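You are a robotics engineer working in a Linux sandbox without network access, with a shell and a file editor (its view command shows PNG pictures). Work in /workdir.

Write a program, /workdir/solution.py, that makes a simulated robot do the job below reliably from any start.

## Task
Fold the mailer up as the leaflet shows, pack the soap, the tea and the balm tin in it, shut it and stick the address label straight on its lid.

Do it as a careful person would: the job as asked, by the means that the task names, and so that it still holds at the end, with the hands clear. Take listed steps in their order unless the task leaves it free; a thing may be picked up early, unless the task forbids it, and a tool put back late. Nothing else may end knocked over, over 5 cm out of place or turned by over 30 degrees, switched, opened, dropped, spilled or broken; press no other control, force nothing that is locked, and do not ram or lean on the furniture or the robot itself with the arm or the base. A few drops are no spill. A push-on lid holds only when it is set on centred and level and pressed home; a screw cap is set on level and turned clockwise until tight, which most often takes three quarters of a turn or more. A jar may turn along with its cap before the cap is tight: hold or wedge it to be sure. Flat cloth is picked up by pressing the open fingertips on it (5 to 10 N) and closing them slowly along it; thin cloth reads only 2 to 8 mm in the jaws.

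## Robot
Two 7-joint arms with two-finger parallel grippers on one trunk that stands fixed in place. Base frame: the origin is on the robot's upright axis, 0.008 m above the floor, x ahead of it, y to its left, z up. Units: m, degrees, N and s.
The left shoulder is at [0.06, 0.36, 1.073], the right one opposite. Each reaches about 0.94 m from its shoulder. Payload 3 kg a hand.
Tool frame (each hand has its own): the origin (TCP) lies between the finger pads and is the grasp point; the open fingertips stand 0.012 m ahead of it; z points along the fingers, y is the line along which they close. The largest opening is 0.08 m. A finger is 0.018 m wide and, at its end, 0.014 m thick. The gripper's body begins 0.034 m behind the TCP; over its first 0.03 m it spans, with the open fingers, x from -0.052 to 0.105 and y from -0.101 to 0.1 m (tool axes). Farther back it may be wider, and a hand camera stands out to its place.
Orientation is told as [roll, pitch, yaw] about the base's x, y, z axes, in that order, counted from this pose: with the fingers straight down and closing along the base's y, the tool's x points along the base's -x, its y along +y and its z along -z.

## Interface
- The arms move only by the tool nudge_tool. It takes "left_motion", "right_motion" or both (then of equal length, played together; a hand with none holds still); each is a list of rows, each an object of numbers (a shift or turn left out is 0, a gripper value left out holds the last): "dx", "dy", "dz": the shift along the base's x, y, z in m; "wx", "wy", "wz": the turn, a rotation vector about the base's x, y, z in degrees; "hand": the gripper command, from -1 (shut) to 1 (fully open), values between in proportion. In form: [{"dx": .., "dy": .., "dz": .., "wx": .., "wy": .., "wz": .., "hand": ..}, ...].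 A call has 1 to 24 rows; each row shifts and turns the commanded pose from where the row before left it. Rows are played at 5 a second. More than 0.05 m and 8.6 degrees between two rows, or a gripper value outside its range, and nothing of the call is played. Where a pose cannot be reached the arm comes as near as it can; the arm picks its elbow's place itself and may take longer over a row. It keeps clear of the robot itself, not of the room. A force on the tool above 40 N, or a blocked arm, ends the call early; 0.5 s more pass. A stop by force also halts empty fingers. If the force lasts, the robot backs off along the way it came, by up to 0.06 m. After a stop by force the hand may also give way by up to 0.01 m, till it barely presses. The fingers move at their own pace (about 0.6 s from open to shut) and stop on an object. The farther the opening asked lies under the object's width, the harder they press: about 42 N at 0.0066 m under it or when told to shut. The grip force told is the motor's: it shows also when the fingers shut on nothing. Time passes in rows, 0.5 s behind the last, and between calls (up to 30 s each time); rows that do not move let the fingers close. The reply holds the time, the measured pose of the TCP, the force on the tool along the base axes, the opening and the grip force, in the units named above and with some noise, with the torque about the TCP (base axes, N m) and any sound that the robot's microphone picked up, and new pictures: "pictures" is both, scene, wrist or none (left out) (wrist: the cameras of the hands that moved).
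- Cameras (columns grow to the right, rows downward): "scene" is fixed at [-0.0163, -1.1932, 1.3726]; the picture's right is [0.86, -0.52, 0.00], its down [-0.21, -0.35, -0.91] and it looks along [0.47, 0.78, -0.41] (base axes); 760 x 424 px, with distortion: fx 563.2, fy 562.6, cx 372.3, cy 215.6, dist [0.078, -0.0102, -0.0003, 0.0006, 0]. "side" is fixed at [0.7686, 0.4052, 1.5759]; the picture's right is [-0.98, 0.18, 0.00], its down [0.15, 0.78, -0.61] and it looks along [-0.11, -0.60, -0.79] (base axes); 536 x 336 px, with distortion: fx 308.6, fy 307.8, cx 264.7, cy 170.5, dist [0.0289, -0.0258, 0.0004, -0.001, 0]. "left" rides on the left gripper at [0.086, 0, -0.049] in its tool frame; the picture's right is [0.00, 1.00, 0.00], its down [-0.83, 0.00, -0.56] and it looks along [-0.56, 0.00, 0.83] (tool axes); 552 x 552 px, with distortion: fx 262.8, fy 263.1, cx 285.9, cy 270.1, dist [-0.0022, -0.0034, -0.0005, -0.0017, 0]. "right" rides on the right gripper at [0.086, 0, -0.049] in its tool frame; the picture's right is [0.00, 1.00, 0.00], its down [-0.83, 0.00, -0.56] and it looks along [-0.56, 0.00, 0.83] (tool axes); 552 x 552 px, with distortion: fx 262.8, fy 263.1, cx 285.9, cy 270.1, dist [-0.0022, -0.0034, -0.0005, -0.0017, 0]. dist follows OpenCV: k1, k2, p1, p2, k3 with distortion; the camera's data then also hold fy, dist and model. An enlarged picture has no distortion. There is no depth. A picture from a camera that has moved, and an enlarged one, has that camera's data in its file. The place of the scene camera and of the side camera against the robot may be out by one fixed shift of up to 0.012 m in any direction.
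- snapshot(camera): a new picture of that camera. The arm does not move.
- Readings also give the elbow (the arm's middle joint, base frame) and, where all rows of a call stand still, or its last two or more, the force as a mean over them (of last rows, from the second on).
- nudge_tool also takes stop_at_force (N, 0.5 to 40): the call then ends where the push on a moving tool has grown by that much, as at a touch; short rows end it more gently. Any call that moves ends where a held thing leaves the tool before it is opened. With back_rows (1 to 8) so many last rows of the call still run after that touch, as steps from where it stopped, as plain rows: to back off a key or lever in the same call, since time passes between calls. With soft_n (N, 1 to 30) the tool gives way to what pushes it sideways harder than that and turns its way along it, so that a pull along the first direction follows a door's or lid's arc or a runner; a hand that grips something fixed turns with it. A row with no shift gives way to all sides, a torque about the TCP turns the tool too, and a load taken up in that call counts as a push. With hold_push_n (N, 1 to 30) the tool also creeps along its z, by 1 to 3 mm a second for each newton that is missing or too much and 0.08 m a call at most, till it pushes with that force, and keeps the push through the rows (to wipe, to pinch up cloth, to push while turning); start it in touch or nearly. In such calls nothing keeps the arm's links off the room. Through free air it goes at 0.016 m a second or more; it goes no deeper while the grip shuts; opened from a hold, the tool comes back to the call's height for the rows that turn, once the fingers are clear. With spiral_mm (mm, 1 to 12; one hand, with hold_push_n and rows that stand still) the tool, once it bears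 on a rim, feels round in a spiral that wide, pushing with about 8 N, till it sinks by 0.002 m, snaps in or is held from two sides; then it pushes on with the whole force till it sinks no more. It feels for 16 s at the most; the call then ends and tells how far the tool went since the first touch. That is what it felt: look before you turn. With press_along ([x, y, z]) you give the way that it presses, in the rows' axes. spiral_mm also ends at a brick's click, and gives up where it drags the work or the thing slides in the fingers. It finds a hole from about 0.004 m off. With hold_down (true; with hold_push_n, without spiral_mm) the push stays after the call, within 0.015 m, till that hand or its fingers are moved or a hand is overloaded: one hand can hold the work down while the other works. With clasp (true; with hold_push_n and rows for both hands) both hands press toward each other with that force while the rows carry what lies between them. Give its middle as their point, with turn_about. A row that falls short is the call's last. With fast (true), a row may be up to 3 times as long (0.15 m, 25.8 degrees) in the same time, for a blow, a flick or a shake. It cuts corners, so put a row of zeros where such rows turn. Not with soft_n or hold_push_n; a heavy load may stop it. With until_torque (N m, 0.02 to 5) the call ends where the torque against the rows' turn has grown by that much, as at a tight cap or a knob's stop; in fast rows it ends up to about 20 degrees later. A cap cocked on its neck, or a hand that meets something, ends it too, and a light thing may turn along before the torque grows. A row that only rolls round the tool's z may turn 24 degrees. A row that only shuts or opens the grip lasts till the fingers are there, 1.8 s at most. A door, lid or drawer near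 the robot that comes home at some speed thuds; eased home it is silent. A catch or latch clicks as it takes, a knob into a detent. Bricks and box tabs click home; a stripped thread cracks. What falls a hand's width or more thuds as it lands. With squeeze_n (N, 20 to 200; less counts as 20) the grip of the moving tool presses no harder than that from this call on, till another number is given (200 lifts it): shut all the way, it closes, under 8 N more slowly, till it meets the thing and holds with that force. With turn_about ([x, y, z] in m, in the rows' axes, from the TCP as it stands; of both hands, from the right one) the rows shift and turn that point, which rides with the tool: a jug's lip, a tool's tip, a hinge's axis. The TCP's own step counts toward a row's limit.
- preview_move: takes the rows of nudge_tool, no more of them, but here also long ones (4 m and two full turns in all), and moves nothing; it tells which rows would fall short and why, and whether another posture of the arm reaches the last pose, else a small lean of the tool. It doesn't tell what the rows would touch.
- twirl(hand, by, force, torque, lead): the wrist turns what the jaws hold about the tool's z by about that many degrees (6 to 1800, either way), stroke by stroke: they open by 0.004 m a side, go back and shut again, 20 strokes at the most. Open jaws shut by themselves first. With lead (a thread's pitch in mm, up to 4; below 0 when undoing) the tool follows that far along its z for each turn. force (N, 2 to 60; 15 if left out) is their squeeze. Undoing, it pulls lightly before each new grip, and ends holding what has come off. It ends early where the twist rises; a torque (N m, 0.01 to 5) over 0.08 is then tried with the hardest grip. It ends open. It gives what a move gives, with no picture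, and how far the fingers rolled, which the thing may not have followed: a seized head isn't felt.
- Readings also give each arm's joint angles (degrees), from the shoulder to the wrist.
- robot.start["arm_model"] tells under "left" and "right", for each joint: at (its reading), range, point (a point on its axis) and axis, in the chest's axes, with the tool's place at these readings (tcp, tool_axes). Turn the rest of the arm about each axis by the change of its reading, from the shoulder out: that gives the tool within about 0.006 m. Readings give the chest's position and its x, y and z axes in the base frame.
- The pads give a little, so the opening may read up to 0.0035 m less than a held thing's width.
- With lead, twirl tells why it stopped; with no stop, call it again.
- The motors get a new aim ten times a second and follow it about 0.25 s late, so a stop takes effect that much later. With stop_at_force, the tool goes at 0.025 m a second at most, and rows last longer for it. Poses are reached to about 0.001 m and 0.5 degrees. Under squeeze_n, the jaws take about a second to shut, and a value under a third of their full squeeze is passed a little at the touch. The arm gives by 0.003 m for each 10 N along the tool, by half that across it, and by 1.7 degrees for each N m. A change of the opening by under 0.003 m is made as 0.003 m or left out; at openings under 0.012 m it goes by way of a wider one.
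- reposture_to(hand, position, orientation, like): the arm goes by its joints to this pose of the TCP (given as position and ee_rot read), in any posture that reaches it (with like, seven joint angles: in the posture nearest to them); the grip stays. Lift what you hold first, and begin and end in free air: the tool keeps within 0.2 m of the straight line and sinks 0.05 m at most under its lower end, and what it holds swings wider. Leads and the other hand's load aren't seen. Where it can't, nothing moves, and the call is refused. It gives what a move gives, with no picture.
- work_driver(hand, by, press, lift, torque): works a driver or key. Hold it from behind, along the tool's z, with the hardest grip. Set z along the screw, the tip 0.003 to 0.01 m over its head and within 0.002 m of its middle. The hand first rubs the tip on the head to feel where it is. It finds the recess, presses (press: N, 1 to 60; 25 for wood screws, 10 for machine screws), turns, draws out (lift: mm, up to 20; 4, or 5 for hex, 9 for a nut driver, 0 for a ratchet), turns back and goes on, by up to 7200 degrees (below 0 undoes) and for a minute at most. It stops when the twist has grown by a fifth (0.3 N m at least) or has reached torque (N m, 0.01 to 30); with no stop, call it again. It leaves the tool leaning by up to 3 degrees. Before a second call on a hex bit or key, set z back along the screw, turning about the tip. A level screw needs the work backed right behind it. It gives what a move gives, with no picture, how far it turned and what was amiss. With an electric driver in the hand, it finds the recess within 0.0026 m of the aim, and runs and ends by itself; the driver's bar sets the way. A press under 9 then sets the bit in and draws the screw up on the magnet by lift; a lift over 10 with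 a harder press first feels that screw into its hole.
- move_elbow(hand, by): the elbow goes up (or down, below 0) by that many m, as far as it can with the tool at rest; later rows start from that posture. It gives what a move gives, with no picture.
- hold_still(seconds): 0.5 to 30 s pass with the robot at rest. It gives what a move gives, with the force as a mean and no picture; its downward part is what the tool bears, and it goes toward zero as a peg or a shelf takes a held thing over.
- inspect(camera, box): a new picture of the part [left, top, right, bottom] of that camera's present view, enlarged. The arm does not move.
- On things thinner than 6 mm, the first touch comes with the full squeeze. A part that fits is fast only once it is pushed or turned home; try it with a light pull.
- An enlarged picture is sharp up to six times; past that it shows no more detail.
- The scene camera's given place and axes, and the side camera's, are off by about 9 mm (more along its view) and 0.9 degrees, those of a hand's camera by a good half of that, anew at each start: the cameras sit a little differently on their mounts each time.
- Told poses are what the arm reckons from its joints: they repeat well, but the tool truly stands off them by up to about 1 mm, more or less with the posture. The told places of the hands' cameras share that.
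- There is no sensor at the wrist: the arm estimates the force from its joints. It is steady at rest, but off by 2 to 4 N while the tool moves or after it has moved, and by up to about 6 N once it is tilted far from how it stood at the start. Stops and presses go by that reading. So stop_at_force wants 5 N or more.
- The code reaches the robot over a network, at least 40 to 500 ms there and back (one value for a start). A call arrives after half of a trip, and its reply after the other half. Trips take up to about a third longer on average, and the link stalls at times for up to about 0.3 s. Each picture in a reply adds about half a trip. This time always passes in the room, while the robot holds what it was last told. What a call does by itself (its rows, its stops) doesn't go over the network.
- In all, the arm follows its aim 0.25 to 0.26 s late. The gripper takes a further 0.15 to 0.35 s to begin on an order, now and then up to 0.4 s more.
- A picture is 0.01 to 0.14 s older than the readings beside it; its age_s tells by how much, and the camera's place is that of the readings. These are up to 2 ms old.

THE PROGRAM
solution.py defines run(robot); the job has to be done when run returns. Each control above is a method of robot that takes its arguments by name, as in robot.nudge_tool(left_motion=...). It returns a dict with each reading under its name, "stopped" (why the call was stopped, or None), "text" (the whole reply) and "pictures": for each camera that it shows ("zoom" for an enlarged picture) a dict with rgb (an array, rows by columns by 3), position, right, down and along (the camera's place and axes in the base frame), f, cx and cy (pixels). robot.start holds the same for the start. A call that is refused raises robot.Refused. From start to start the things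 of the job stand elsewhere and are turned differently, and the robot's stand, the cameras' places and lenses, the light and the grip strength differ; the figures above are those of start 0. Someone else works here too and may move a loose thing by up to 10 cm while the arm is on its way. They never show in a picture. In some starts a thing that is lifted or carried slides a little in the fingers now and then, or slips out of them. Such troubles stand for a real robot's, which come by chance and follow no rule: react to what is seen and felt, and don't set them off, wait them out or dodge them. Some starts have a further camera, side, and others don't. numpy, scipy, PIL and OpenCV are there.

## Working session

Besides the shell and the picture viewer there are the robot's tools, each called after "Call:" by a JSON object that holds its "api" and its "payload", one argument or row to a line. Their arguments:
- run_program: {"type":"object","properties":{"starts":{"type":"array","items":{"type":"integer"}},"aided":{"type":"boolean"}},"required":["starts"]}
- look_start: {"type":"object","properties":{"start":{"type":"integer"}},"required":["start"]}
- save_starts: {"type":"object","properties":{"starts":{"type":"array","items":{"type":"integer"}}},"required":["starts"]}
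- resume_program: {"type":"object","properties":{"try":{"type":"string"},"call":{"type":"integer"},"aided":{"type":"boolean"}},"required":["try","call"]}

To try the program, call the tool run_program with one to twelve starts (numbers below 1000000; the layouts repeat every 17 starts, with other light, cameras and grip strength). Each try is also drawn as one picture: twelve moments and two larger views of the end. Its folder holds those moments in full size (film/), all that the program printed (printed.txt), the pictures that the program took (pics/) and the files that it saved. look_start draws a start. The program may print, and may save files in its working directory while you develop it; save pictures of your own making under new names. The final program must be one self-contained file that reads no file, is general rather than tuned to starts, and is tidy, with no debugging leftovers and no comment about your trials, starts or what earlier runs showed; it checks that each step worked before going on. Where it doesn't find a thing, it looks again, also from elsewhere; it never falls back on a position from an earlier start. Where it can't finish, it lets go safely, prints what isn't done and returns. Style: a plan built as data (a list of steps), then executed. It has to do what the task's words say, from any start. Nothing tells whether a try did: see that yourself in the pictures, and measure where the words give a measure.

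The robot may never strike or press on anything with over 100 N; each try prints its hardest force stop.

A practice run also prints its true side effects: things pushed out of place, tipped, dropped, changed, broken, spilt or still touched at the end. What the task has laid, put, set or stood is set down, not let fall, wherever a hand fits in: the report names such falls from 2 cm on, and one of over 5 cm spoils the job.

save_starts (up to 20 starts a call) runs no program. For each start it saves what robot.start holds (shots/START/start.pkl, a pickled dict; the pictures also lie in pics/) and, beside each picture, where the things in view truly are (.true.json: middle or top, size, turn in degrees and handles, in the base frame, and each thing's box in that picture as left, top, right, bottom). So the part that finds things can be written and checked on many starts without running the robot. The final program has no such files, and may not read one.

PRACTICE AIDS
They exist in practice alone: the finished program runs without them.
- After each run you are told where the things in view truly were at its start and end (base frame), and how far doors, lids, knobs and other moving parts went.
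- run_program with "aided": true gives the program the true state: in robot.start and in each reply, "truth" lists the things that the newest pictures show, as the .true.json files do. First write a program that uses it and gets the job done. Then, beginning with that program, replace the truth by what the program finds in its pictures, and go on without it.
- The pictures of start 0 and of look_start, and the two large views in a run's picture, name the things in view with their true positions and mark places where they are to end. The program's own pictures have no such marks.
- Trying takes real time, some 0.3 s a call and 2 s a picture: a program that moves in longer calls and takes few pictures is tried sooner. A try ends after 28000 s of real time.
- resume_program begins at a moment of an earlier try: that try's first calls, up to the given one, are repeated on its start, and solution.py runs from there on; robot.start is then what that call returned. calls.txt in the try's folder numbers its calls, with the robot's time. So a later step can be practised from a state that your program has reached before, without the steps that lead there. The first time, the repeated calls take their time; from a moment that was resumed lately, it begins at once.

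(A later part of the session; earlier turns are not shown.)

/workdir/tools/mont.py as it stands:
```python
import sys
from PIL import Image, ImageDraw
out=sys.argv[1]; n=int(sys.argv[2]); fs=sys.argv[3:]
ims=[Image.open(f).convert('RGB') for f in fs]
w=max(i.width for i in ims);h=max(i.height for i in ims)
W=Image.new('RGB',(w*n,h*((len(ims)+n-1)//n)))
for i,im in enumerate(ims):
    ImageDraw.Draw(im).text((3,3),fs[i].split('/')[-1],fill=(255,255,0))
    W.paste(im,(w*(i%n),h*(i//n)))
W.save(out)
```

Call:
{"api": "run_program", "payload": {
  "starts": [18,2,14],
  "aided": true
}}

```text
start 18: the program crashed; ended at 67 s after 26 calls; force stops 1, the hardest at 40 N; side effects: order box is still touched; order box front is still touched; order box right front ear is still touched; picture: runs/022_start18/film.png
truly, at the start (base frame, m): mailer middle [0.606, -0.031, 0.737], turned -91.0 degrees; soap middle [0.709, 0.263, 0.747], turned -150.0 degrees; mailer inside top [0.61, -0.031, 0.739], turned -91.0 degrees; tea middle [0.624, 0.271, 0.747], turned -8.0 degrees; balm tin middle [0.58, -0.352, 0.746], turned -156.0 degrees; address label middle [0.864, -0.393, 0.811], turned -107.0 degrees; mailer left inner wall middle [0.608, 0.161, 0.737], turned to 0.0 degrees (shut 90.0, open 0.0); mailer left wall top middle [0.608, 0.131, 0.737], turned to 0.0 degrees (shut 90.0, open 0.0); mailer left outer wall middle [0.608, 0.1, 0.737], turned to -0.0 degrees (shut 90.0, open 0.0); mailer left front ear middle [0.529, 0.093, 0.737], turned to -0.0 degrees (shut 90.0, open 0.0); mailer left back ear middle [0.686, 0.091, 0.737], turned to 0.0 degrees (shut 90.0, open 0.0); mailer right inner wall middle [0.604, -0.223, 0.737], turned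 to 0.0 degrees (shut 90.0, open 0.0); mailer left lid wing middle [0.767, 0.079, 0.737], turned to 0.0 degrees (shut 90.0, open 0.0); mailer right wall top middle [0.604, -0.193, 0.737], turned to 0.0 degrees (shut 90.0, open 0.0); mailer right front ear middle [0.526, -0.153, 0.737], turned to -0.0 degrees (shut 90.0, open 0.0); mailer right outer wall middle [0.605, -0.162, 0.737], turned to -0.0 degrees (shut 90.0, open 0.0)
truly, at the end (base frame, m): mailer middle [0.608, -0.028, 0.737], turned -91.0 degrees; soap middle [0.709, 0.263, 0.747], turned -150.0 degrees; mailer inside top [0.612, -0.028, 0.739], turned -91.0 degrees; tea middle [0.624, 0.271, 0.747], turned -8.0 degrees; balm tin middle [0.58, -0.352, 0.746], turned -156.0 degrees; address label middle [0.864, -0.393, 0.811], turned -107.0 degrees; mailer right front ear middle [0.528, -0.104, 0.741], turned to 171.6 degrees (shut 90.0, open 0.0); mailer left front ear middle [0.531, 0.096, 0.737], turned to 0.1 degrees (shut 90.0, open 0.0); mailer front wall middle [0.528, -0.027, 0.737], turned to -0.0 degrees (shut 90.0, open 0.0); mailer left outer wall middle [0.61, 0.103, 0.737], turned to 0.0 degrees (shut 90.0, open 0.0); mailer right outer wall middle [0.606, -0.159, 0.741], turned to 7.4 degrees (shut 90.0, open 0.0); mailer left wall top middle [0.611, 0.134, 0.737], turned to -0.0 degrees (shut 90.0, open 0.0); mailer right wall top middle [0.605, -0.19, 0.745], turned to 0.0 degrees (shut 90.0, open 0.0); mailer left inner wall middle [0.611, 0.164, 0.737], turned to -0.0 degrees (shut 90.0, open 0.0); mailer left back ear middle [0.688, 0.093, 0.737], turned to 0.0 degrees (shut 90.0, open 0.0); mailer right inner wall middle [0.605, -0.22, 0.749], turned to -0.0 degrees (shut 90.0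, open 0.0)
truly, parts that move: mailer left inner wall turns from 90 (shut) to 0 (open) degrees: 0 at the start, 0 to 0 on the way, -0 at the end; mailer left wall top turns from 90 (shut) to 0 (open) degrees: 0 at the start, 0 to 0 on the way, -0 at the end; mailer left outer wall turns from 90 (shut) to 0 (open) degrees: -0 at the start, -0 to -0 on the way, 0 at the end; mailer left front ear turns from 90 (shut) to 0 (open) degrees: -0 at the start, -0 to 0.1 on the way, 0.1 at the end; mailer left back ear turns from 90 (shut) to 0 (open) degrees: 0 at the start, 0 to 0 on the way, 0 at the end; mailer right inner wall turns from 90 (shut) to 0 (open) degrees: 0 at the start, 0 to 0 on the way, -0 at the end; mailer left lid wing turns from 90 (shut) to 0 (open) degrees: 0 at the start, 0 to 0 on the way, 0 at the end; mailer right wall top turns from 90 (shut) to 0 (open) degrees: 0 at the start, 0 to 0 on the way, 0 at the end
34.6 11.9
86.2 -> 42.1
125.7 -> 63.7
172.0 -> 90.7
rev 9.5 39.9
87.0 -> 59.8
106.5 -> 59.8
126.7 -> 59.8
148.2 -> 66.0
  >> stopped in row 17 (right hand): the force on the tool passed its limit at 40 N (the readings are from after th
Traceback (most recent call last):
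  File "solution.py", line 105, in run
    for top in (90,110,130,150,180,180,180,180): fw(top)
                                                 ~~^^^^^
  File "solution.py", line 99, in fw
    b.go(right=[arc(a,37) for a in range(20,top+1,10)]); a1=ang()
    ~~~~^^^^^^^^^^^^^^^^^^^^^^^^^^^^^^^^^^^^^^^^^^^^^^^
  File "solution.py", line 48, in go
    if 'stop_at_force' not in kw: raise RuntimeError(r['stopped'][:150])
                                  ^^^^^^^^^^^^^^^^^^^^^^^^^^^^^^^^^^^^^^
RuntimeError: stopped in row 17 (right hand): the force on the tool passed its limit at 40 N (the readings are from after the stop); the commanded pose is now the m

start 2: the program crashed; ended at 8 s after 4 calls; force stops 1, the hardest at 42 N; side effects: order box is still touched; order box front is still touched; order box right front ear is still touched; order box right side is still touched; order box right roll is still touched; picture: runs/022_start2/film.png
truly, at the start (base frame, m): mailer middle [0.414, 0.06, 0.749], turned -94.0 degrees; soap middle [0.577, 0.354, 0.758], turned -23.0 degrees; mailer inside top [0.418, 0.06, 0.75], turned -94.0 degrees; tea middle [0.57, 0.253, 0.758], turned -89.0 degrees; balm tin middle [0.618, -0.204, 0.758], turned 29.0 degrees; address label middle [0.512, -0.326, 0.822], turned -103.0 degrees; label feeder middle [0.551, -0.335, 0.785], turned -103.0 degrees; mailer left back ear middle [0.501, 0.176, 0.749], turned to 0.0 degrees (shut 90.0, open 0.0); mailer left inner wall middle [0.428, 0.252, 0.749], turned to 0.0 degrees (shut 90.0, open 0.0); mailer left wall top middle [0.426, 0.221, 0.749], turned to 0.0 degrees (shut 90.0, open 0.0); mailer left outer wall middle [0.424, 0.191, 0.749], turned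 to -0.0 degrees (shut 90.0, open 0.0); mailer left lid wing middle [0.581, 0.159, 0.749], turned to 0.0 degrees (shut 90.0, open 0.0); mailer right lid wing middle [0.564, -0.064, 0.749], turned to 0.0 degrees (shut 90.0, open 0.0); mailer left front ear middle [0.345, 0.189, 0.749], turned to -0.0 degrees (shut 90.0, open 0.0); mailer back wall middle [0.494, 0.054, 0.749], turned to -0.0 degrees (shut 90.0, open 0.0); mailer lid middle [0.572, 0.048, 0.749], turned to -0.0 degrees (shut 90.0, open 0.0)
truly, at the end (base frame, m): mailer middle [0.414, 0.063, 0.749], turned -94.0 degrees; soap middle [0.577, 0.354, 0.758], turned -23.0 degrees; mailer inside top [0.418, 0.063, 0.75], turned -94.0 degrees; tea middle [0.57, 0.253, 0.758], turned -89.0 degrees; balm tin middle [0.618, -0.204, 0.758], turned 29.0 degrees; address label middle [0.512, -0.326, 0.822], turned -103.0 degrees; mailer right front ear middle [0.326, -0.053, 0.749], turned to -0.0 degrees (shut 90.0, open 0.0); mailer left front ear middle [0.345, 0.192, 0.749], turned to 0.0 degrees (shut 90.0, open 0.0); mailer right wall top middle [0.401, -0.098, 0.749], turned to 0.1 degrees (shut 90.0, open 0.0); mailer right outer wall middle [0.404, -0.067, 0.749], turned to 0.0 degrees (shut 90.0, open 0.0); mailer right inner wall middle [0.399, -0.128, 0.749], turned to 0.1 degrees (shut 90.0, open 0.0); mailer left outer wall middle [0.424, 0.194, 0.749], turned to 0.0 degrees (shut 90.0, open 0.0); mailer front wall middle [0.334, 0.07, 0.749], turned to -0.0 degrees (shut 90.0, open 0.0); mailer left wall top middle [0.427, 0.225, 0.749], turned to -0.0 degrees (shut 90.0, open 0.0); mailer left inner wall middle [0.429, 0.255, 0.749], turned to -0.0 degrees (shut 90.0, open 0.0); mailer left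 back ear middle [0.502, 0.18, 0.749], turned to 0.0 degrees (shut 90.0, open 0.0)
truly, parts that move: mailer left back ear turns from 90 (shut) to 0 (open) degrees: 0 at the start, 0 to 0 on the way, 0 at the end; mailer left inner wall turns from 90 (shut) to 0 (open) degrees: 0 at the start, 0 to 0 on the way, -0 at the end; mailer left wall top turns from 90 (shut) to 0 (open) degrees: 0 at the start, 0 to 0 on the way, -0 at the end; mailer left outer wall turns from 90 (shut) to 0 (open) degrees: -0 at the start, -0 to -0 on the way, 0 at the end; mailer left lid wing turns from 90 (shut) to 0 (open) degrees: 0 at the start, 0 to 0 on the way, 0 at the end; mailer right lid wing turns from 90 (shut) to 0 (open) degrees: 0 at the start, 0 to 0 on the way, 0 at the end; mailer left front ear turns from 90 (shut) to 0 (open) degrees: -0 at the start, -0 to -0 on the way, 0 at the end; mailer back wall turns from 90 (shut) to 0 (open) degrees: -0 at the start, -0 to -0 on the way, -0 at the end
  >> stopped in row 3 (right hand): the force on the tool passed its limit at 42 N (the readings are from after the
Traceback (most recent call last):
  File "solution.py", line 94, in run
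    b.go(right=arc(0,43,0,'c'),step=.003); b.snap('right')
    ~~~~^^^^^^^^^^^^^^^^^^^^^^^^^^^^^^^^^
  File "solution.py", line 48, in go
    if 'stop_at_force' not in kw: raise RuntimeError(r['stopped'][:150])
                                  ^^^^^^^^^^^^^^^^^^^^^^^^^^^^^^^^^^^^^^
RuntimeError: stopped in row 3 (right hand): the force on the tool passed its limit at 42 N (the readings are from after the stop); the commanded pose is now the me

start 14: the program crashed; ended at 64 s after 26 calls; force stops 1, the hardest at 40 N; side effects: order box is still touched; order box front is still touched; picture: runs/022_start14/film.png
truly, at the start (base frame, m): mailer middle [0.48, -0.118, 0.748], turned -87.0 degrees; soap middle [0.663, 0.097, 0.757], turned 120.0 degrees; mailer inside top [0.484, -0.118, 0.749], turned -87.0 degrees; tea middle [0.532, 0.264, 0.757], turned -77.0 degrees; balm tin middle [0.372, -0.417, 0.757], turned -132.0 degrees; address label middle [0.704, -0.471, 0.821], turned -77.0 degrees; mailer right outer wall middle [0.485, -0.249, 0.748], turned to -0.0 degrees (shut 90.0, open 0.0); mailer right wall top middle [0.487, -0.28, 0.748], turned to 0.0 degrees (shut 90.0, open 0.0); mailer right front ear middle [0.407, -0.244, 0.748], turned to -0.0 degrees (shut 90.0, open 0.0); mailer right inner wall middle [0.488, -0.31, 0.748], turned to 0.0 degrees (shut 90.0, open 0.0); mailer right back ear middle [0.564, -0.237, 0.748], turned to 0.0 degrees (shut 90.0, open 0.0); mailer front wall middle [0.4, -0.122, 0.748], turned to -0.0 degrees (shut 90.0, open 0.0); mailer back wall middle [0.56, -0.115, 0.748], turned to -0.0 degrees (shut 90.0, open 0.0); mailer right lid wing middle [0.644, -0.223, 0.748], turned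 to 0.0 degrees (shut 90.0, open 0.0); mailer left lid wing middle [0.634, 0.001, 0.748], turned to 0.0 degrees (shut 90.0, open 0.0); mailer left back ear middle [0.553, 0.008, 0.748], turned to 0.0 degrees (shut 90.0, open 0.0)
truly, at the end (base frame, m): mailer middle [0.48, -0.118, 0.748], turned -87.0 degrees; soap middle [0.663, 0.097, 0.757], turned 120.0 degrees; mailer inside top [0.484, -0.118, 0.749], turned -87.0 degrees; tea middle [0.532, 0.264, 0.757], turned -77.0 degrees; balm tin middle [0.372, -0.417, 0.757], turned -132.0 degrees; address label middle [0.704, -0.471, 0.821], turned -77.0 degrees; mailer right front ear middle [0.407, -0.244, 0.748], turned to 0.0 degrees (shut 90.0, open 0.0); mailer left front ear middle [0.396, 0.001, 0.748], turned to 0.0 degrees (shut 90.0, open 0.0); mailer front wall middle [0.401, -0.122, 0.748], turned to 0.0 degrees (shut 90.0, open 0.0); mailer left outer wall middle [0.474, 0.013, 0.748], turned to 0.0 degrees (shut 90.0, open 0.0); mailer right outer wall middle [0.486, -0.249, 0.748], turned to 0.0 degrees (shut 90.0, open 0.0); mailer left wall top middle [0.473, 0.044, 0.748], turned to -0.0 degrees (shut 90.0, open 0.0); mailer right wall top middle [0.488, -0.28, 0.748], turned to 0.2 degrees (shut 90.0, open 0.0); mailer left inner wall middle [0.472, 0.074, 0.748], turned to -0.0 degrees (shut 90.0, open 0.0); mailer left back ear middle [0.553, 0.008, 0.748], turned to 0.0 degrees (shut 90.0, open 0.0); mailer right inner wall middle [0.489, -0.31, 0.748], turned to 0.1 degrees (shut 90.0, open 0.0)
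truly, parts that move: mailer right outer wall turns from 90 (shut) to 0 (open) degrees: -0 at the start, -0 to -0 on the way, 0 at the end; mailer right wall top turns from 90 (shut) to 0 (open) degrees: 0 at the start, 0 to 0.2 on the way, 0.2 at the end; mailer right front ear turns from 90 (shut) to 0 (open) degrees: -0 at the start, -0 to -0 on the way, 0 at the end; mailer right inner wall turns from 90 (shut) to 0 (open) degrees: 0 at the start, 0 to 0.1 on the way, 0.1 at the end; mailer right back ear turns from 90 (shut) to 0 (open) degrees: 0 at the start, 0 to 0 on the way, 0 at the end; mailer front wall turns from 90 (shut) to 0 (open) degrees: -0 at the start, -0 to -0 on the way, 0 at the end; mailer back wall turns from 90 (shut) to 0 (open) degrees: -0 at the start, -0 to -0 on the way, -0 at the end; mailer right lid wing turns from 90 (shut) to 0 (open) degrees: 0 at the start, 0 to 0 on the way, 0 at the end
-0.0 0.0
0.0 -> 0.0
0.0 -> 0.0
0.0 -> 0.0
rev 0.0 0.0
0.0 -> 0.0
0.0 -> 0.0
0.0 -> 0.0
0.0 -> 0.0
  >> stopped in row 17 (right hand): the force on the tool passed its limit at 40 N (the readings are from after th
Traceback (most recent call last):
  File "solution.py", line 105, in run
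    for top in (90,110,130,150,180,180,180,180): fw(top)
                                                 ~~^^^^^
  File "solution.py", line 99, in fw
    b.go(right=[arc(a,37) for a in range(20,top+1,10)]); a1=ang()
    ~~~~^^^^^^^^^^^^^^^^^^^^^^^^^^^^^^^^^^^^^^^^^^^^^^^
  File "solution.py", line 48, in go
    if 'stop_at_force' not in kw: raise RuntimeError(r['stopped'][:150])
                                  ^^^^^^^^^^^^^^^^^^^^^^^^^^^^^^^^^^^^^^
RuntimeError: stopped in row 17 (right hand): the force on the tool passed its limit at 40 N (the readings are from after the stop); the commanded pose is now the m
```

```bash
cd /workdir; ls; cat dev/lib0.py
```

```text
dev
pics
runs
shots
solution.py
start0
tools
import numpy as np, cv2, pickle
from scipy.spatial.transform import Rotation as Rot
np.set_printoptions(precision=4, suppress=True, linewidth=200)
R0 = np.diag([-1., 1., -1.])
def rpy(r, p, y): return Rot.from_euler('xyz', [r, p, y], degrees=True).as_matrix() @ R0
def rv(v): return Rot.from_rotvec(v, degrees=True).as_matrix()
def unit(v): v = np.asarray(v, float); return v / np.linalg.norm(v)
def frame(z, x):
    z = unit(z); x = unit(np.asarray(x, float) - z * np.dot(z, x)); return np.c_[x, np.cross(z, x), z]
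def grip(w): return float(np.clip(w / 0.04 - 1, -1, 1))
class Bot:
    def __init__(s, robot):
        s.r = robot; s.carry = {'left': 0, 'right': 0}; s.T = {}; s.take(robot.start); s.cmd = {}; s.sync()
    def take(s, r):
        s.last = r
        for t in r.get('truth', []) or []:
            t['t'] = r.get('time_s'); s.T[t['name']] = t
        return r
    def meas(s, h): return np.array(s.last[h + '_position']), rpy(*s.last[h + '_ee_rot'])
    def force(s, h): return np.array(s.last[h + '_wrist_force'])
    def sync(s, hs=('left', 'right')):
        for h in hs: s.cmd[h] = s.meas(h)
    def go(s, left=None, right=None, step=0.04, turn=8., **kw):
        P = {h: v for h, v in (('left', left), ('right', right)) if v is not None}
        P = {h: [v] if isinstance(v, tuple) else v for h, v in P.items()}
        rows = {h: [] for h in P}; cur = {h: s.cmd[h] for h in P}
        for i in range(max(len(v) for v in P.values())):
            seg = {}; n = 1
            for h in P:
                w = P[h][min(i, len(P[h]) - 1)]
                p = cur[h][0] if w[0] is None else np.array(w[0], float); R = cur[h][1] if w[1] is None else w[1]
                d = p - cur[h][0]; a = Rot.from_matrix(R @ cur[h][1].T).as_rotvec(degrees=True)
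                seg[h] = (d, a, w[2] if len(w) > 2 else None); cur[h] = (p, R)
                n = max(n, int(np.ceil(np.linalg.norm(d) / step)), int(np.ceil(np.linalg.norm(a) / turn)))
            for h, (d, a, g) in seg.items():
                for k in range(n):
                    want = np.r_[d, a] / n + s.carry[h]; got = np.r_[np.round(want[:3], 4), np.round(want[3:], 1)]; s.carry[h] = want - got
                    row = dict(zip(('dx', 'dy', 'dz', 'wx', 'wy', 'wz'), map(float, got)))
                    if g is not None: row['hand'] = grip(g)
                    rows[h].append(row)
        N = len(next(iter(rows.values())))
        for k in range(0, N, 24):
            r = s.take(s.r.nudge_tool(**{h + '_motion': v[k:k + 24] for h, v in rows.items()}, **kw))
            ex = [l for l in r['text'].split('\n') if not l.startswith(('left_', 'right_', 'time_s', 'chest')) and 'joints allow' not in l and 'stops so far' not in l]
            if ex: print('  >>', ' | '.join(ex)[:110])
            if r['stopped']:
                s.sync(P)
                if 'stop_at_force' not in kw: raise RuntimeError(r['stopped'][:150])
                return r
        s.cmd.update(cur)
        return r
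    def snap(s, cam):
        r = s.r.snapshot(camera=cam)
        for t in r.get('truth', []) or []:
            t['t'] = s.last.get('time_s'); s.T[t['name']] = t
        return r['pictures'][cam]
    def zoom(s, cam, c, half):
        p = s.r.start['pictures'][cam] if cam in ('scene','side') and cam in s.r.start['pictures'] else s.cams[cam]
        d = np.array(c) - p['position']; z = d @ p['along']
        u = p['cx'] + p['f'] * (d @ p['right']) / z; v = p['cy'] + p['f'] * (d @ p['down']) / z; k = p['f'] * half / z
        H,W=p['rgb'].shape[:2]
        r = s.r.inspect(camera=cam, box=[int(max(0,u - k)), int(max(0,v - k*.56)), int(min(W,u + k)), int(min(H,v + k*.56))])
        for t in r.get('truth', []) or []:
            t['t'] = s.last.get('time_s'); s.T[t['name']] = t
        return r['pictures']['zoom']
SH={'right inner wall':'RI','right wall top':'RT','right outer wall':'RO','left inner wall':'LI','left wall top':'LT','left outer wall':'LO','right front ear':'RFe','left front ear':'LFe','right back ear':'RBe','left back ear':'LBe','front wall':'F','back wall':'B','lid':'Lid','tuck flap':'Tuck','left lid wing':'LW','right lid wing':'RW'}
def rep(b,tag='',err=False):
    t=b.last.get('truth') or []
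    a=' '.join(sorted(f"{SH[x['name'][7:]]}={x['now']:.0f}" for x in t if 'moves' in x and abs(x['now'])>.6))
    m=b.T['mailer']
    f=lambda h:','.join(f'{x:.0f}' for x in b.M.R.T@b.last[h+'_wrist_force'])
    q=b.M.inv(m['centre'])
    print(f"{tag}: {a} |{q[0]:.0f},{q[1]:.0f},{q[2]:.0f} {m['yaw']:.0f} {m['tilt']}|{f('left')}|{f('right')}"+(''.join(' e'+','.join(f'{x:.1f}' for x in b.M.R.T@(b.meas(h)[0]-b.cmd[h][0])*1000)+f" g{b.last[h+'_gripper_width']*1000:.1f}" for h in ('left','right')) if err else ''))
class MF:
    def __init__(s,c,yaw,zt):
        s.R=rv([0,0,yaw]); s.o=np.array([c[0],c[1],zt])
    def p(s,u,v,w): return s.o+s.R@np.array([u,v,w])/1000
    def inv(s,p): return s.R.T@(np.array(p)-s.o)*1000
    def pose(s,pt,z=(0,0,-1),x=(1,0,0),at=(0,0,12),g=None):
        R=s.R@frame(z,x); return (s.p(*pt)-R@np.array(at)/1000,R,g)
```

```bash
cd /workdir; cat solution.py | tail -80; ls start0/pics; cat shots/1/pics/*scene*.true.json | head -120
```

```text
        rows = {h: [] for h in P}; cur = {h: s.cmd[h] for h in P}
        for i in range(max(len(v) for v in P.values())):
            seg = {}; n = 1
            for h in P:
                w = P[h][min(i, len(P[h]) - 1)]
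                p = cur[h][0] if w[0] is None else np.array(w[0], float); R = cur[h][1] if w[1] is None else w[1]
                d = p - cur[h][0]; a = Rot.from_matrix(R @ cur[h][1].T).as_rotvec(degrees=True)
                seg[h] = (d, a, w[2] if len(w) > 2 else None); cur[h] = (p, R)
                n = max(n, int(np.ceil(np.linalg.norm(d) / step)), int(np.ceil(np.linalg.norm(a) / turn)))
            for h, (d, a, g) in seg.items():
                for k in range(n):
                    want = np.r_[d, a] / n + s.carry[h]; got = np.r_[np.round(want[:3], 4), np.round(want[3:], 1)]; s.carry[h] = want - got
                    row = dict(zip(('dx', 'dy', 'dz', 'wx', 'wy', 'wz'), map(float, got)))
                    if g is not None: row['hand'] = grip(g)
                    rows[h].append(row)
        N = len(next(iter(rows.values())))
        for k in range(0, N, 24):
            r = s.take(s.r.nudge_tool(**{h + '_motion': v[k:k + 24] for h, v in rows.items()}, **kw))
            ex = [l for l in r['text'].split('\n') if not l.startswith(('left_', 'right_', 'time_s', 'chest')) and 'joints allow' not in l and 'stops so far' not in l]
            if ex: print('  >>', ' | '.join(ex)[:110])
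            if r['stopped']:
                s.sync(P)
                if 'stop_at_force' not in kw: raise RuntimeError(r['stopped'][:150])
                return r
        s.cmd.update(cur)
        return r
    def snap(s, cam):
        r = s.r.snapshot(camera=cam)
        for t in r.get('truth', []) or []:
            t['t'] = s.last.get('time_s'); s.T[t['name']] = t
        return r['pictures'][cam]
    def zoom(s, cam, c, half):
        p = s.r.start['pictures'][cam] if cam in ('scene','side') and cam in s.r.start['pictures'] else s.cams[cam]
        d = np.array(c) - p['position']; z = d @ p['along']
        u = p['cx'] + p['f'] * (d @ p['right']) / z; v = p['cy'] + p['f'] * (d @ p['down']) / z; k = p['f'] * half / z
        H,W=p['rgb'].shape[:2]
        r = s.r.inspect(camera=cam, box=[int(max(0,u - k)), int(max(0,v - k*.56)), int(min(W,u + k)), int(min(H,v + k*.56))])
        for t in r.get('truth', []) or []:
            t['t'] = s.last.get('time_s'); s.T[t['name']] = t
        return r['pictures']['zoom']
SH={'right inner wall':'RI','right wall top':'RT','right outer wall':'RO','left inner wall':'LI','left wall top':'LT','left outer wall':'LO','right front ear':'RFe','left front ear':'LFe','right back ear':'RBe','left back ear':'LBe','front wall':'F','back wall':'B','lid':'Lid','tuck flap':'Tuck','left lid wing':'LW','right lid wing':'RW'}
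def rep(b,tag='',err=False):
    t=b.last.get('truth') or []
    a=' '.join(sorted(f"{SH[x['name'][7:]]}={x['now']:.0f}" for x in t if 'moves' in x and abs(x['now'])>.6))
    m=b.T['mailer']
    f=lambda h:','.join(f'{x:.0f}' for x in b.M.R.T@b.last[h+'_wrist_force'])
    q=b.M.inv(m['centre'])
    print(f"{tag}: {a} |{q[0]:.0f},{q[1]:.0f},{q[2]:.0f} {m['yaw']:.0f} {m['tilt']}|{f('left')}|{f('right')}"+(''.join(' e'+','.join(f'{x:.1f}' for x in b.M.R.T@(b.meas(h)[0]-b.cmd[h][0])*1000)+f" g{b.last[h+'_gripper_width']*1000:.1f}" for h in ('left','right')) if err else ''))
class MF:
    def __init__(s,c,yaw,zt):
        s.R=rv([0,0,yaw]); s.o=np.array([c[0],c[1],zt])
    def p(s,u,v,w): return s.o+s.R@np.array([u,v,w])/1000
    def inv(s,p): return s.R.T@(np.array(p)-s.o)*1000
    def pose(s,pt,z=(0,0,-1),x=(1,0,0),at=(0,0,12),g=None):
        R=s.R@frame(z,x); return (s.p(*pt)-R@np.array(at)/1000,R,g)
def run(robot):
    b=Bot(robot); m=b.T['mailer']
    M=b.M=MF(m['centre'],m['yaw'],(m['foot_top_z'][0]+m['centre'][2]-.0015)/2)
    L=lambda *p,**k:M.pose(p,x=(-1,0,0),z=(.2,0,-1),at=(8,0,12),**k)
    def arc(a,r,dz=0,face='x'):
        a=np.radians(a); x,at={'x':((1,0,0),(-9,0,12)),'c':((1,-.5,0),(-8.5,13.5,12))}[face]
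        return M.pose((100+r*np.cos(a)+1.5*np.sin(a),-74,dz+1.5-1.5*np.cos(a)+r*np.sin(a)),x=x,at=at,g=0)
    def arc2(a,r,dz=0):
        a=np.radians(a); return M.pose((100+r*np.cos(a),-74,dz+3+r*np.sin(a)),x=(1,0,0),at=(9,0,12),g=0)
    b.go(left=L(-80,-50,150,g=0.06),right=arc(0,55,150,'c'))
    b.go(left=L(-80,-50,8),right=arc(0,55,8,'c'))
    b.go(left=L(-80,-50,-3),right=arc(0,52,0,'c'),step=.002)
    ang=lambda:b.T['mailer right front ear']['now']
    b.go(right=arc(0,43,0,'c'),step=.003); b.snap('right')
    b.go(right=[arc(a,43,-a*.08,'c') for a in range(5,50,5)]); a1=ang()
    b.go(right=[arc(45,60,0,'c'),arc(5,60,0,'c'),arc(5,60)]); print(a1,ang())
    b.go(right=[arc(8,43),arc(30,40)])
    def fw(top):
        b.go(right=[arc(a,37) for a in range(20,top+1,10)]); a1=ang()
        b.go(right=[arc(a,37) for a in range(top,39,-10)]+[arc(10,55)]); print(a1,'->',ang())
    for top in (90,130,180): fw(top)
    b.go(right=[arc(10,55,60),arc2(140,37,60),arc2(140,37)])
    b.go(right=[arc2(a,37) for a in range(130,9,-10)]); a1=ang()
    b.go(right=[arc2(a,37) for a in range(10,101,10)]+[arc(90,70),arc(45,70),arc(10,60)]); print('rev',a1,ang())
    for top in (90,110,130,150,180,180,180,180): fw(top)
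000_left.json
000_left.png
000_right.json
000_right.png
000_scene.json
000_scene.png
000_side.json
000_side.png
{"time_s": 0.0, "things": [{"name": "mailer", "centre": [0.606, -0.031, 0.748], "size": [0.206, 0.105, 0.003], "yaw": -91.0, "tilt": 0, "foot_top_z": [0.746, 0.749], "box": [245, 230, 357, 297]}, {"name": "soap", "centre": [0.709, 0.263, 0.757], "size": [0.076, 0.05, 0.022], "yaw": -150.0, "tilt": 0, "foot_top_z": [0.746, 0.768], "box": [262, 180, 301, 203]}, {"name": "mailer inside", "top": [0.61, -0.031, 0.749], "size": [0.162, 0.078], "yaw": -91.0}, {"name": "tea", "centre": [0.624, 0.271, 0.757], "size": [0.042, 0.075, 0.022], "yaw": -8.0, "tilt": 0, "foot_top_z": [0.746, 0.768], "box": [228, 186, 257, 210]}, {"name": "balm tin", "centre": [0.58, -0.352, 0.757], "size": [0.048, 0.048, 0.021], "yaw": -156.0, "tilt": 0, "foot_top_z": [0.746, 0.767], "box": [376, 344, 416, 383]}, {"name": "address label", "centre": [0.864, -0.393, 0.821], "size": [0.06, 0.085, 0.0], "yaw": -107.0, "tilt": 0, "foot_top_z": [0.821, 0.822], "box": [551, 253, 636, 284]}, {"name": "mailer right inner wall", "centre": [0.604, -0.223, 0.748], "handles": [[0.604, -0.242, 0.748]], "moves": "turns", "axis": [-1.0, 0.01, 0.0], "pivot": [0.604, -0.196, 0.748], "now": 0.0, "shut_open": [90.0, 0.0], "box": [316, 295, 396, 334]}, {"name": "mailer right wall top", "centre": [0.604, -0.193, 0.748], "moves": "turns", "axis": [-1.0, 0.01, 0.0], "pivot": [0.604, -0.189, 0.748], "now": 0.0, "shut_open": [90.0, 0.0], "box": [314, 292, 377, 315]}, {"name": "mailer right outer wall", "centre": [0.605, -0.162, 0.748], "moves": "turns", "axis": [-1.0, 0.01, 0.0], "pivot": [0.605, -0.134, 0.748], "now": -0.0, "shut_open": [90.0, 0.0], "box": [295, 276, 377, 314]}, {"name": "mailer right front ear", "centre":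 [0.526, -0.153, 0.748], "handles": [[0.53, -0.171, 0.748]], "moves": "turns", "axis": [-1.0, 0.01, 0.0], "pivot": [0.524, -0.13, 0.748], "now": -0.0, "shut_open": [90.0, 0.0], "box": [260, 295, 306, 319]}, {"name": "mailer left inner wall", "centre": [0.608, 0.161, 0.748], "handles": [[0.609, 0.18, 0.748]], "moves": "turns", "axis": [1.0, -0.01, 0.0], "pivot": [0.608, 0.134, 0.748], "now": 0.0, "shut_open": [90.0, 0.0], "box": [227, 211, 285, 232]}, {"name": "mailer left wall top", "centre": [0.608, 0.131, 0.748], "moves": "turns", "axis": [1.0, -0.01, 0.0], "pivot": [0.608, 0.127, 0.748], "now": 0.0, "shut_open": [90.0, 0.0], "box": [235, 220, 286, 232]}, {"name": "mailer right back ear", "centre": [0.683, -0.155, 0.748], "handles": [[0.679, -0.172, 0.748]], "moves": "turns", "axis": [-1.0, 0.01, 0.0], "pivot": [0.686, -0.132, 0.748], "now": 0.0, "shut_open": [90.0, 0.0], "box": [359, 267, 393, 289]}, {"name": "mailer left back ear", "centre": [0.686, 0.091, 0.748], "handles": [[0.683, 0.108, 0.748]], "moves": "turns", "axis": [1.0, -0.01, 0.0], "pivot": [0.688, 0.068, 0.748], "now": 0.0, "shut_open": [90.0, 0.0], "box": [293, 218, 327, 231]}, {"name": "mailer left outer wall", "centre": [0.608, 0.1, 0.748], "moves": "turns", "axis": [1.0, -0.01, 0.0], "pivot": [0.607, 0.072, 0.748], "now": -0.0, "shut_open": [90.0, 0.0], "box": [234, 220, 300, 244]}, {"name": "mailer left lid wing", "centre": [0.767, 0.079, 0.748], "handles": [[0.778, 0.097, 0.748]], "moves": "turns", "axis": [1.0, -0.01, 0.0], "pivot": [0.764, 0.059, 0.748], "now": 0.0, "shut_open": [90.0, 0.0], "box": [329, 210, 371, 226]}]}
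```

View /workdir/start0/pics/000_scene.png

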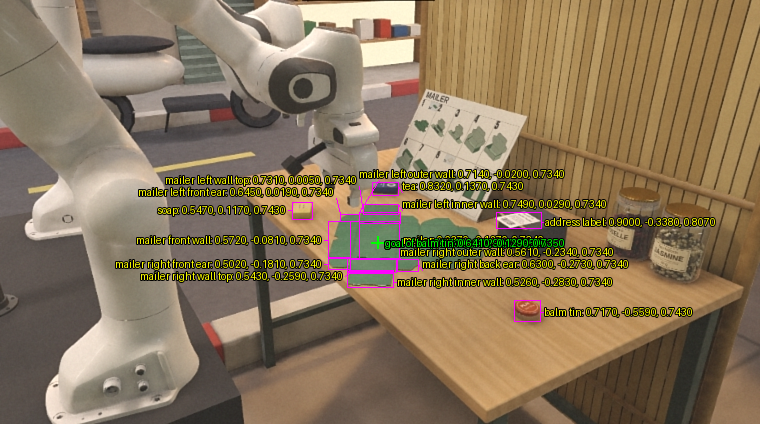

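```bash
cd /workdir; ls pics tools dev runs; ls runs/004_start1 runs/004_start1/pics; ls runs/022*
```

```text
dev:
lib0.py

pics:

runs:
002_start1
003_start1
004_start1
005_start1
006_start1
007_start1
008_start1
009_start1
010_start1
011_start1
012_start1
013_start1
014_start1
015_start1
016_start1
017_start1
018_start1
019_start15
020_start1
021_start1
022_start14
022_start18
022_start2

tools:
mont.py
runs/004_start1:
calls.txt
film
film.png
look.pkl
pics
printed.txt
solution.py

runs/004_start1/pics:
000_left.json
000_left.png
000_right.json
000_right.png
000_scene.json
000_scene.png
000_side.json
000_side.png
002_left.json
002_left.png
005_right.json
005_right.png
006_zoom.json
006_zoom.png
007_zoom.json
007_zoom.png
008_zoom.json
008_zoom.png
009_zoom.json
009_zoom.png
013_left.json
013_left.png
014_zoom.json
014_zoom.png
015_zoom.json
015_zoom.png
016_zoom.json
016_zoom.png
017_zoom.json
017_zoom.png
020_left.json
020_left.png
021_zoom.json
021_zoom.png
023_left.json
023_left.png
024_zoom.json
024_zoom.png
027_left.json
027_left.png
028_zoom.json
028_zoom.png
runs/022_start14:
calls.txt
film
film.png
pics
printed.txt
solution.py

runs/022_start18:
calls.txt
film
film.png
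pics
printed.txt
solution.py

runs/022_start2:
calls.txt
film
film.png
pics
printed.txt
solution.py
```

```bash
cd /workdir; python3 tools/mont.py /tmp/m.png 3 runs/004_start1/pics/{013_left,014_zoom,015_zoom,016_zoom,017_zoom,002_left}.png; python3 -c "
from PIL import Image; print(Image.open('/tmp/m.png').size)"
```

```text
(1656, 1104)
```

View /tmp/m.png

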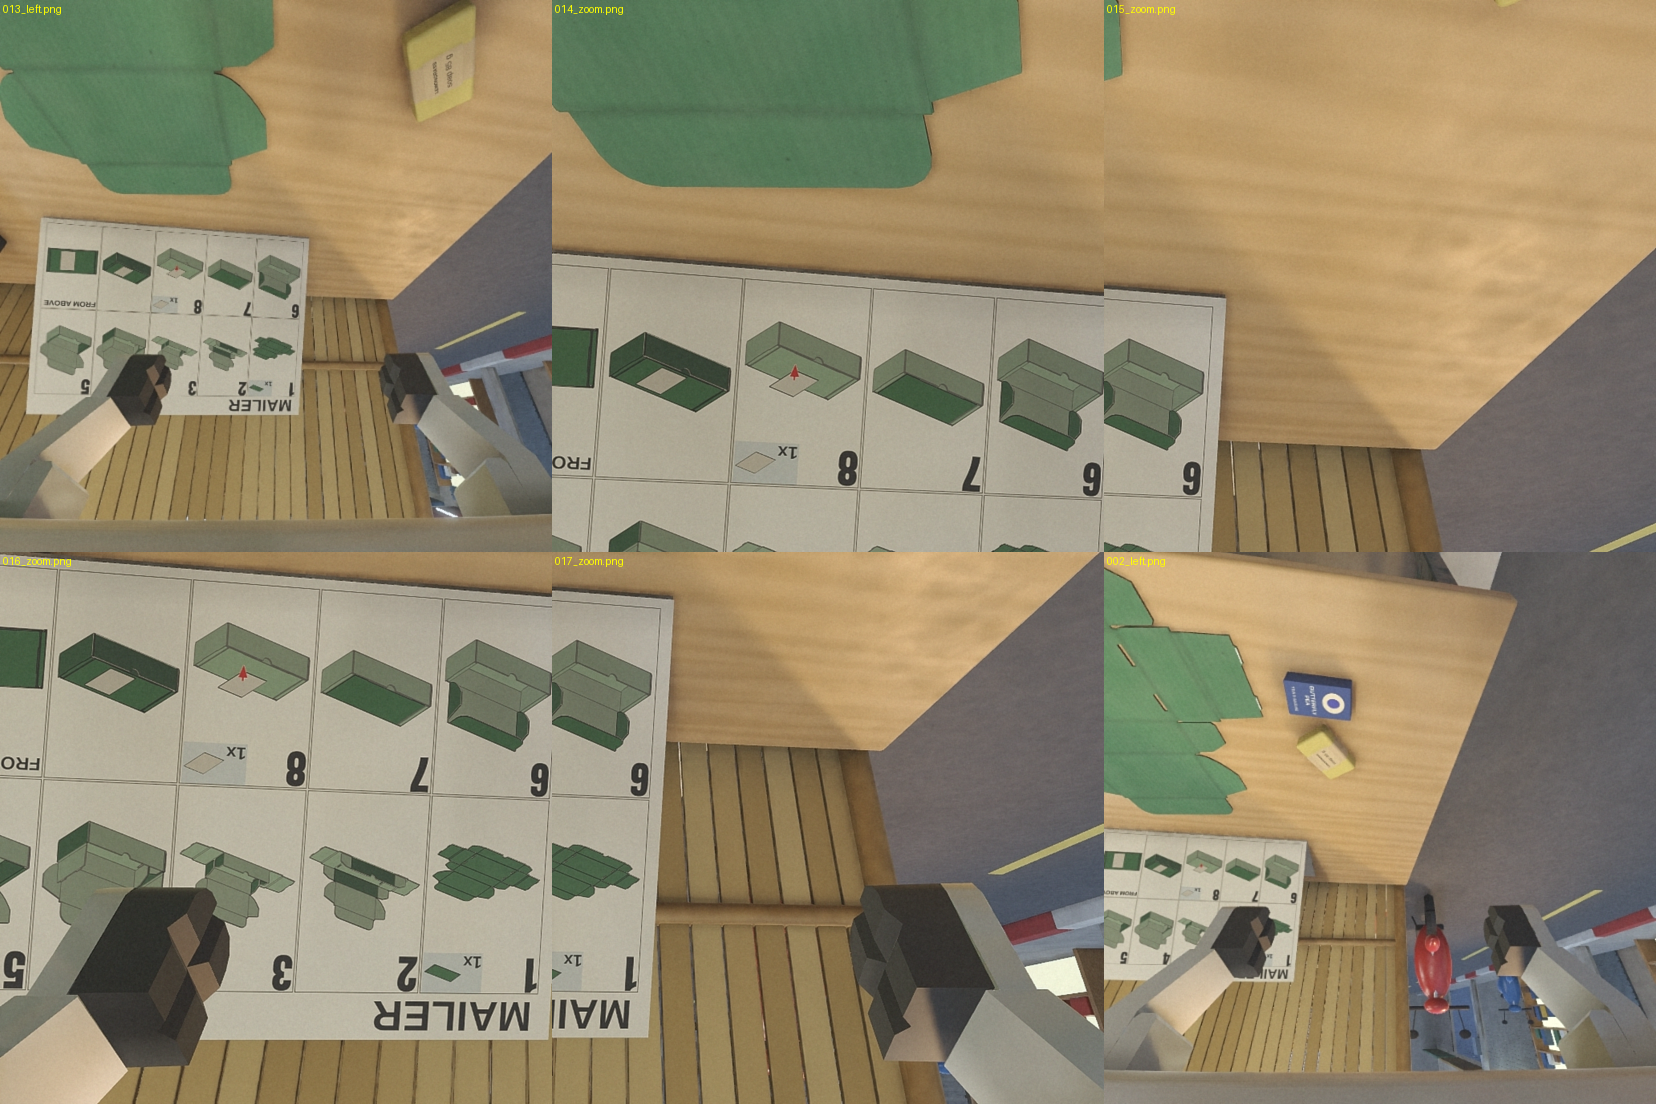

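```bash
cd /workdir; python3 -c "
from PIL import Image
import glob
ims=[Image.open(f'runs/004_start1/pics/{n}.png').rotate(180) for n in ('021_zoom','024_zoom','028_zoom','005_right','006_zoom','007_zoom')]
W=Image.new('RGB',(552*3,552*2))
for i,m in enumerate(ims): W.paste(m.resize((552,552)),(552*(i%3),552*(i//3)))
W.save('/tmp/m.png')"
```

```text
(no output)
```

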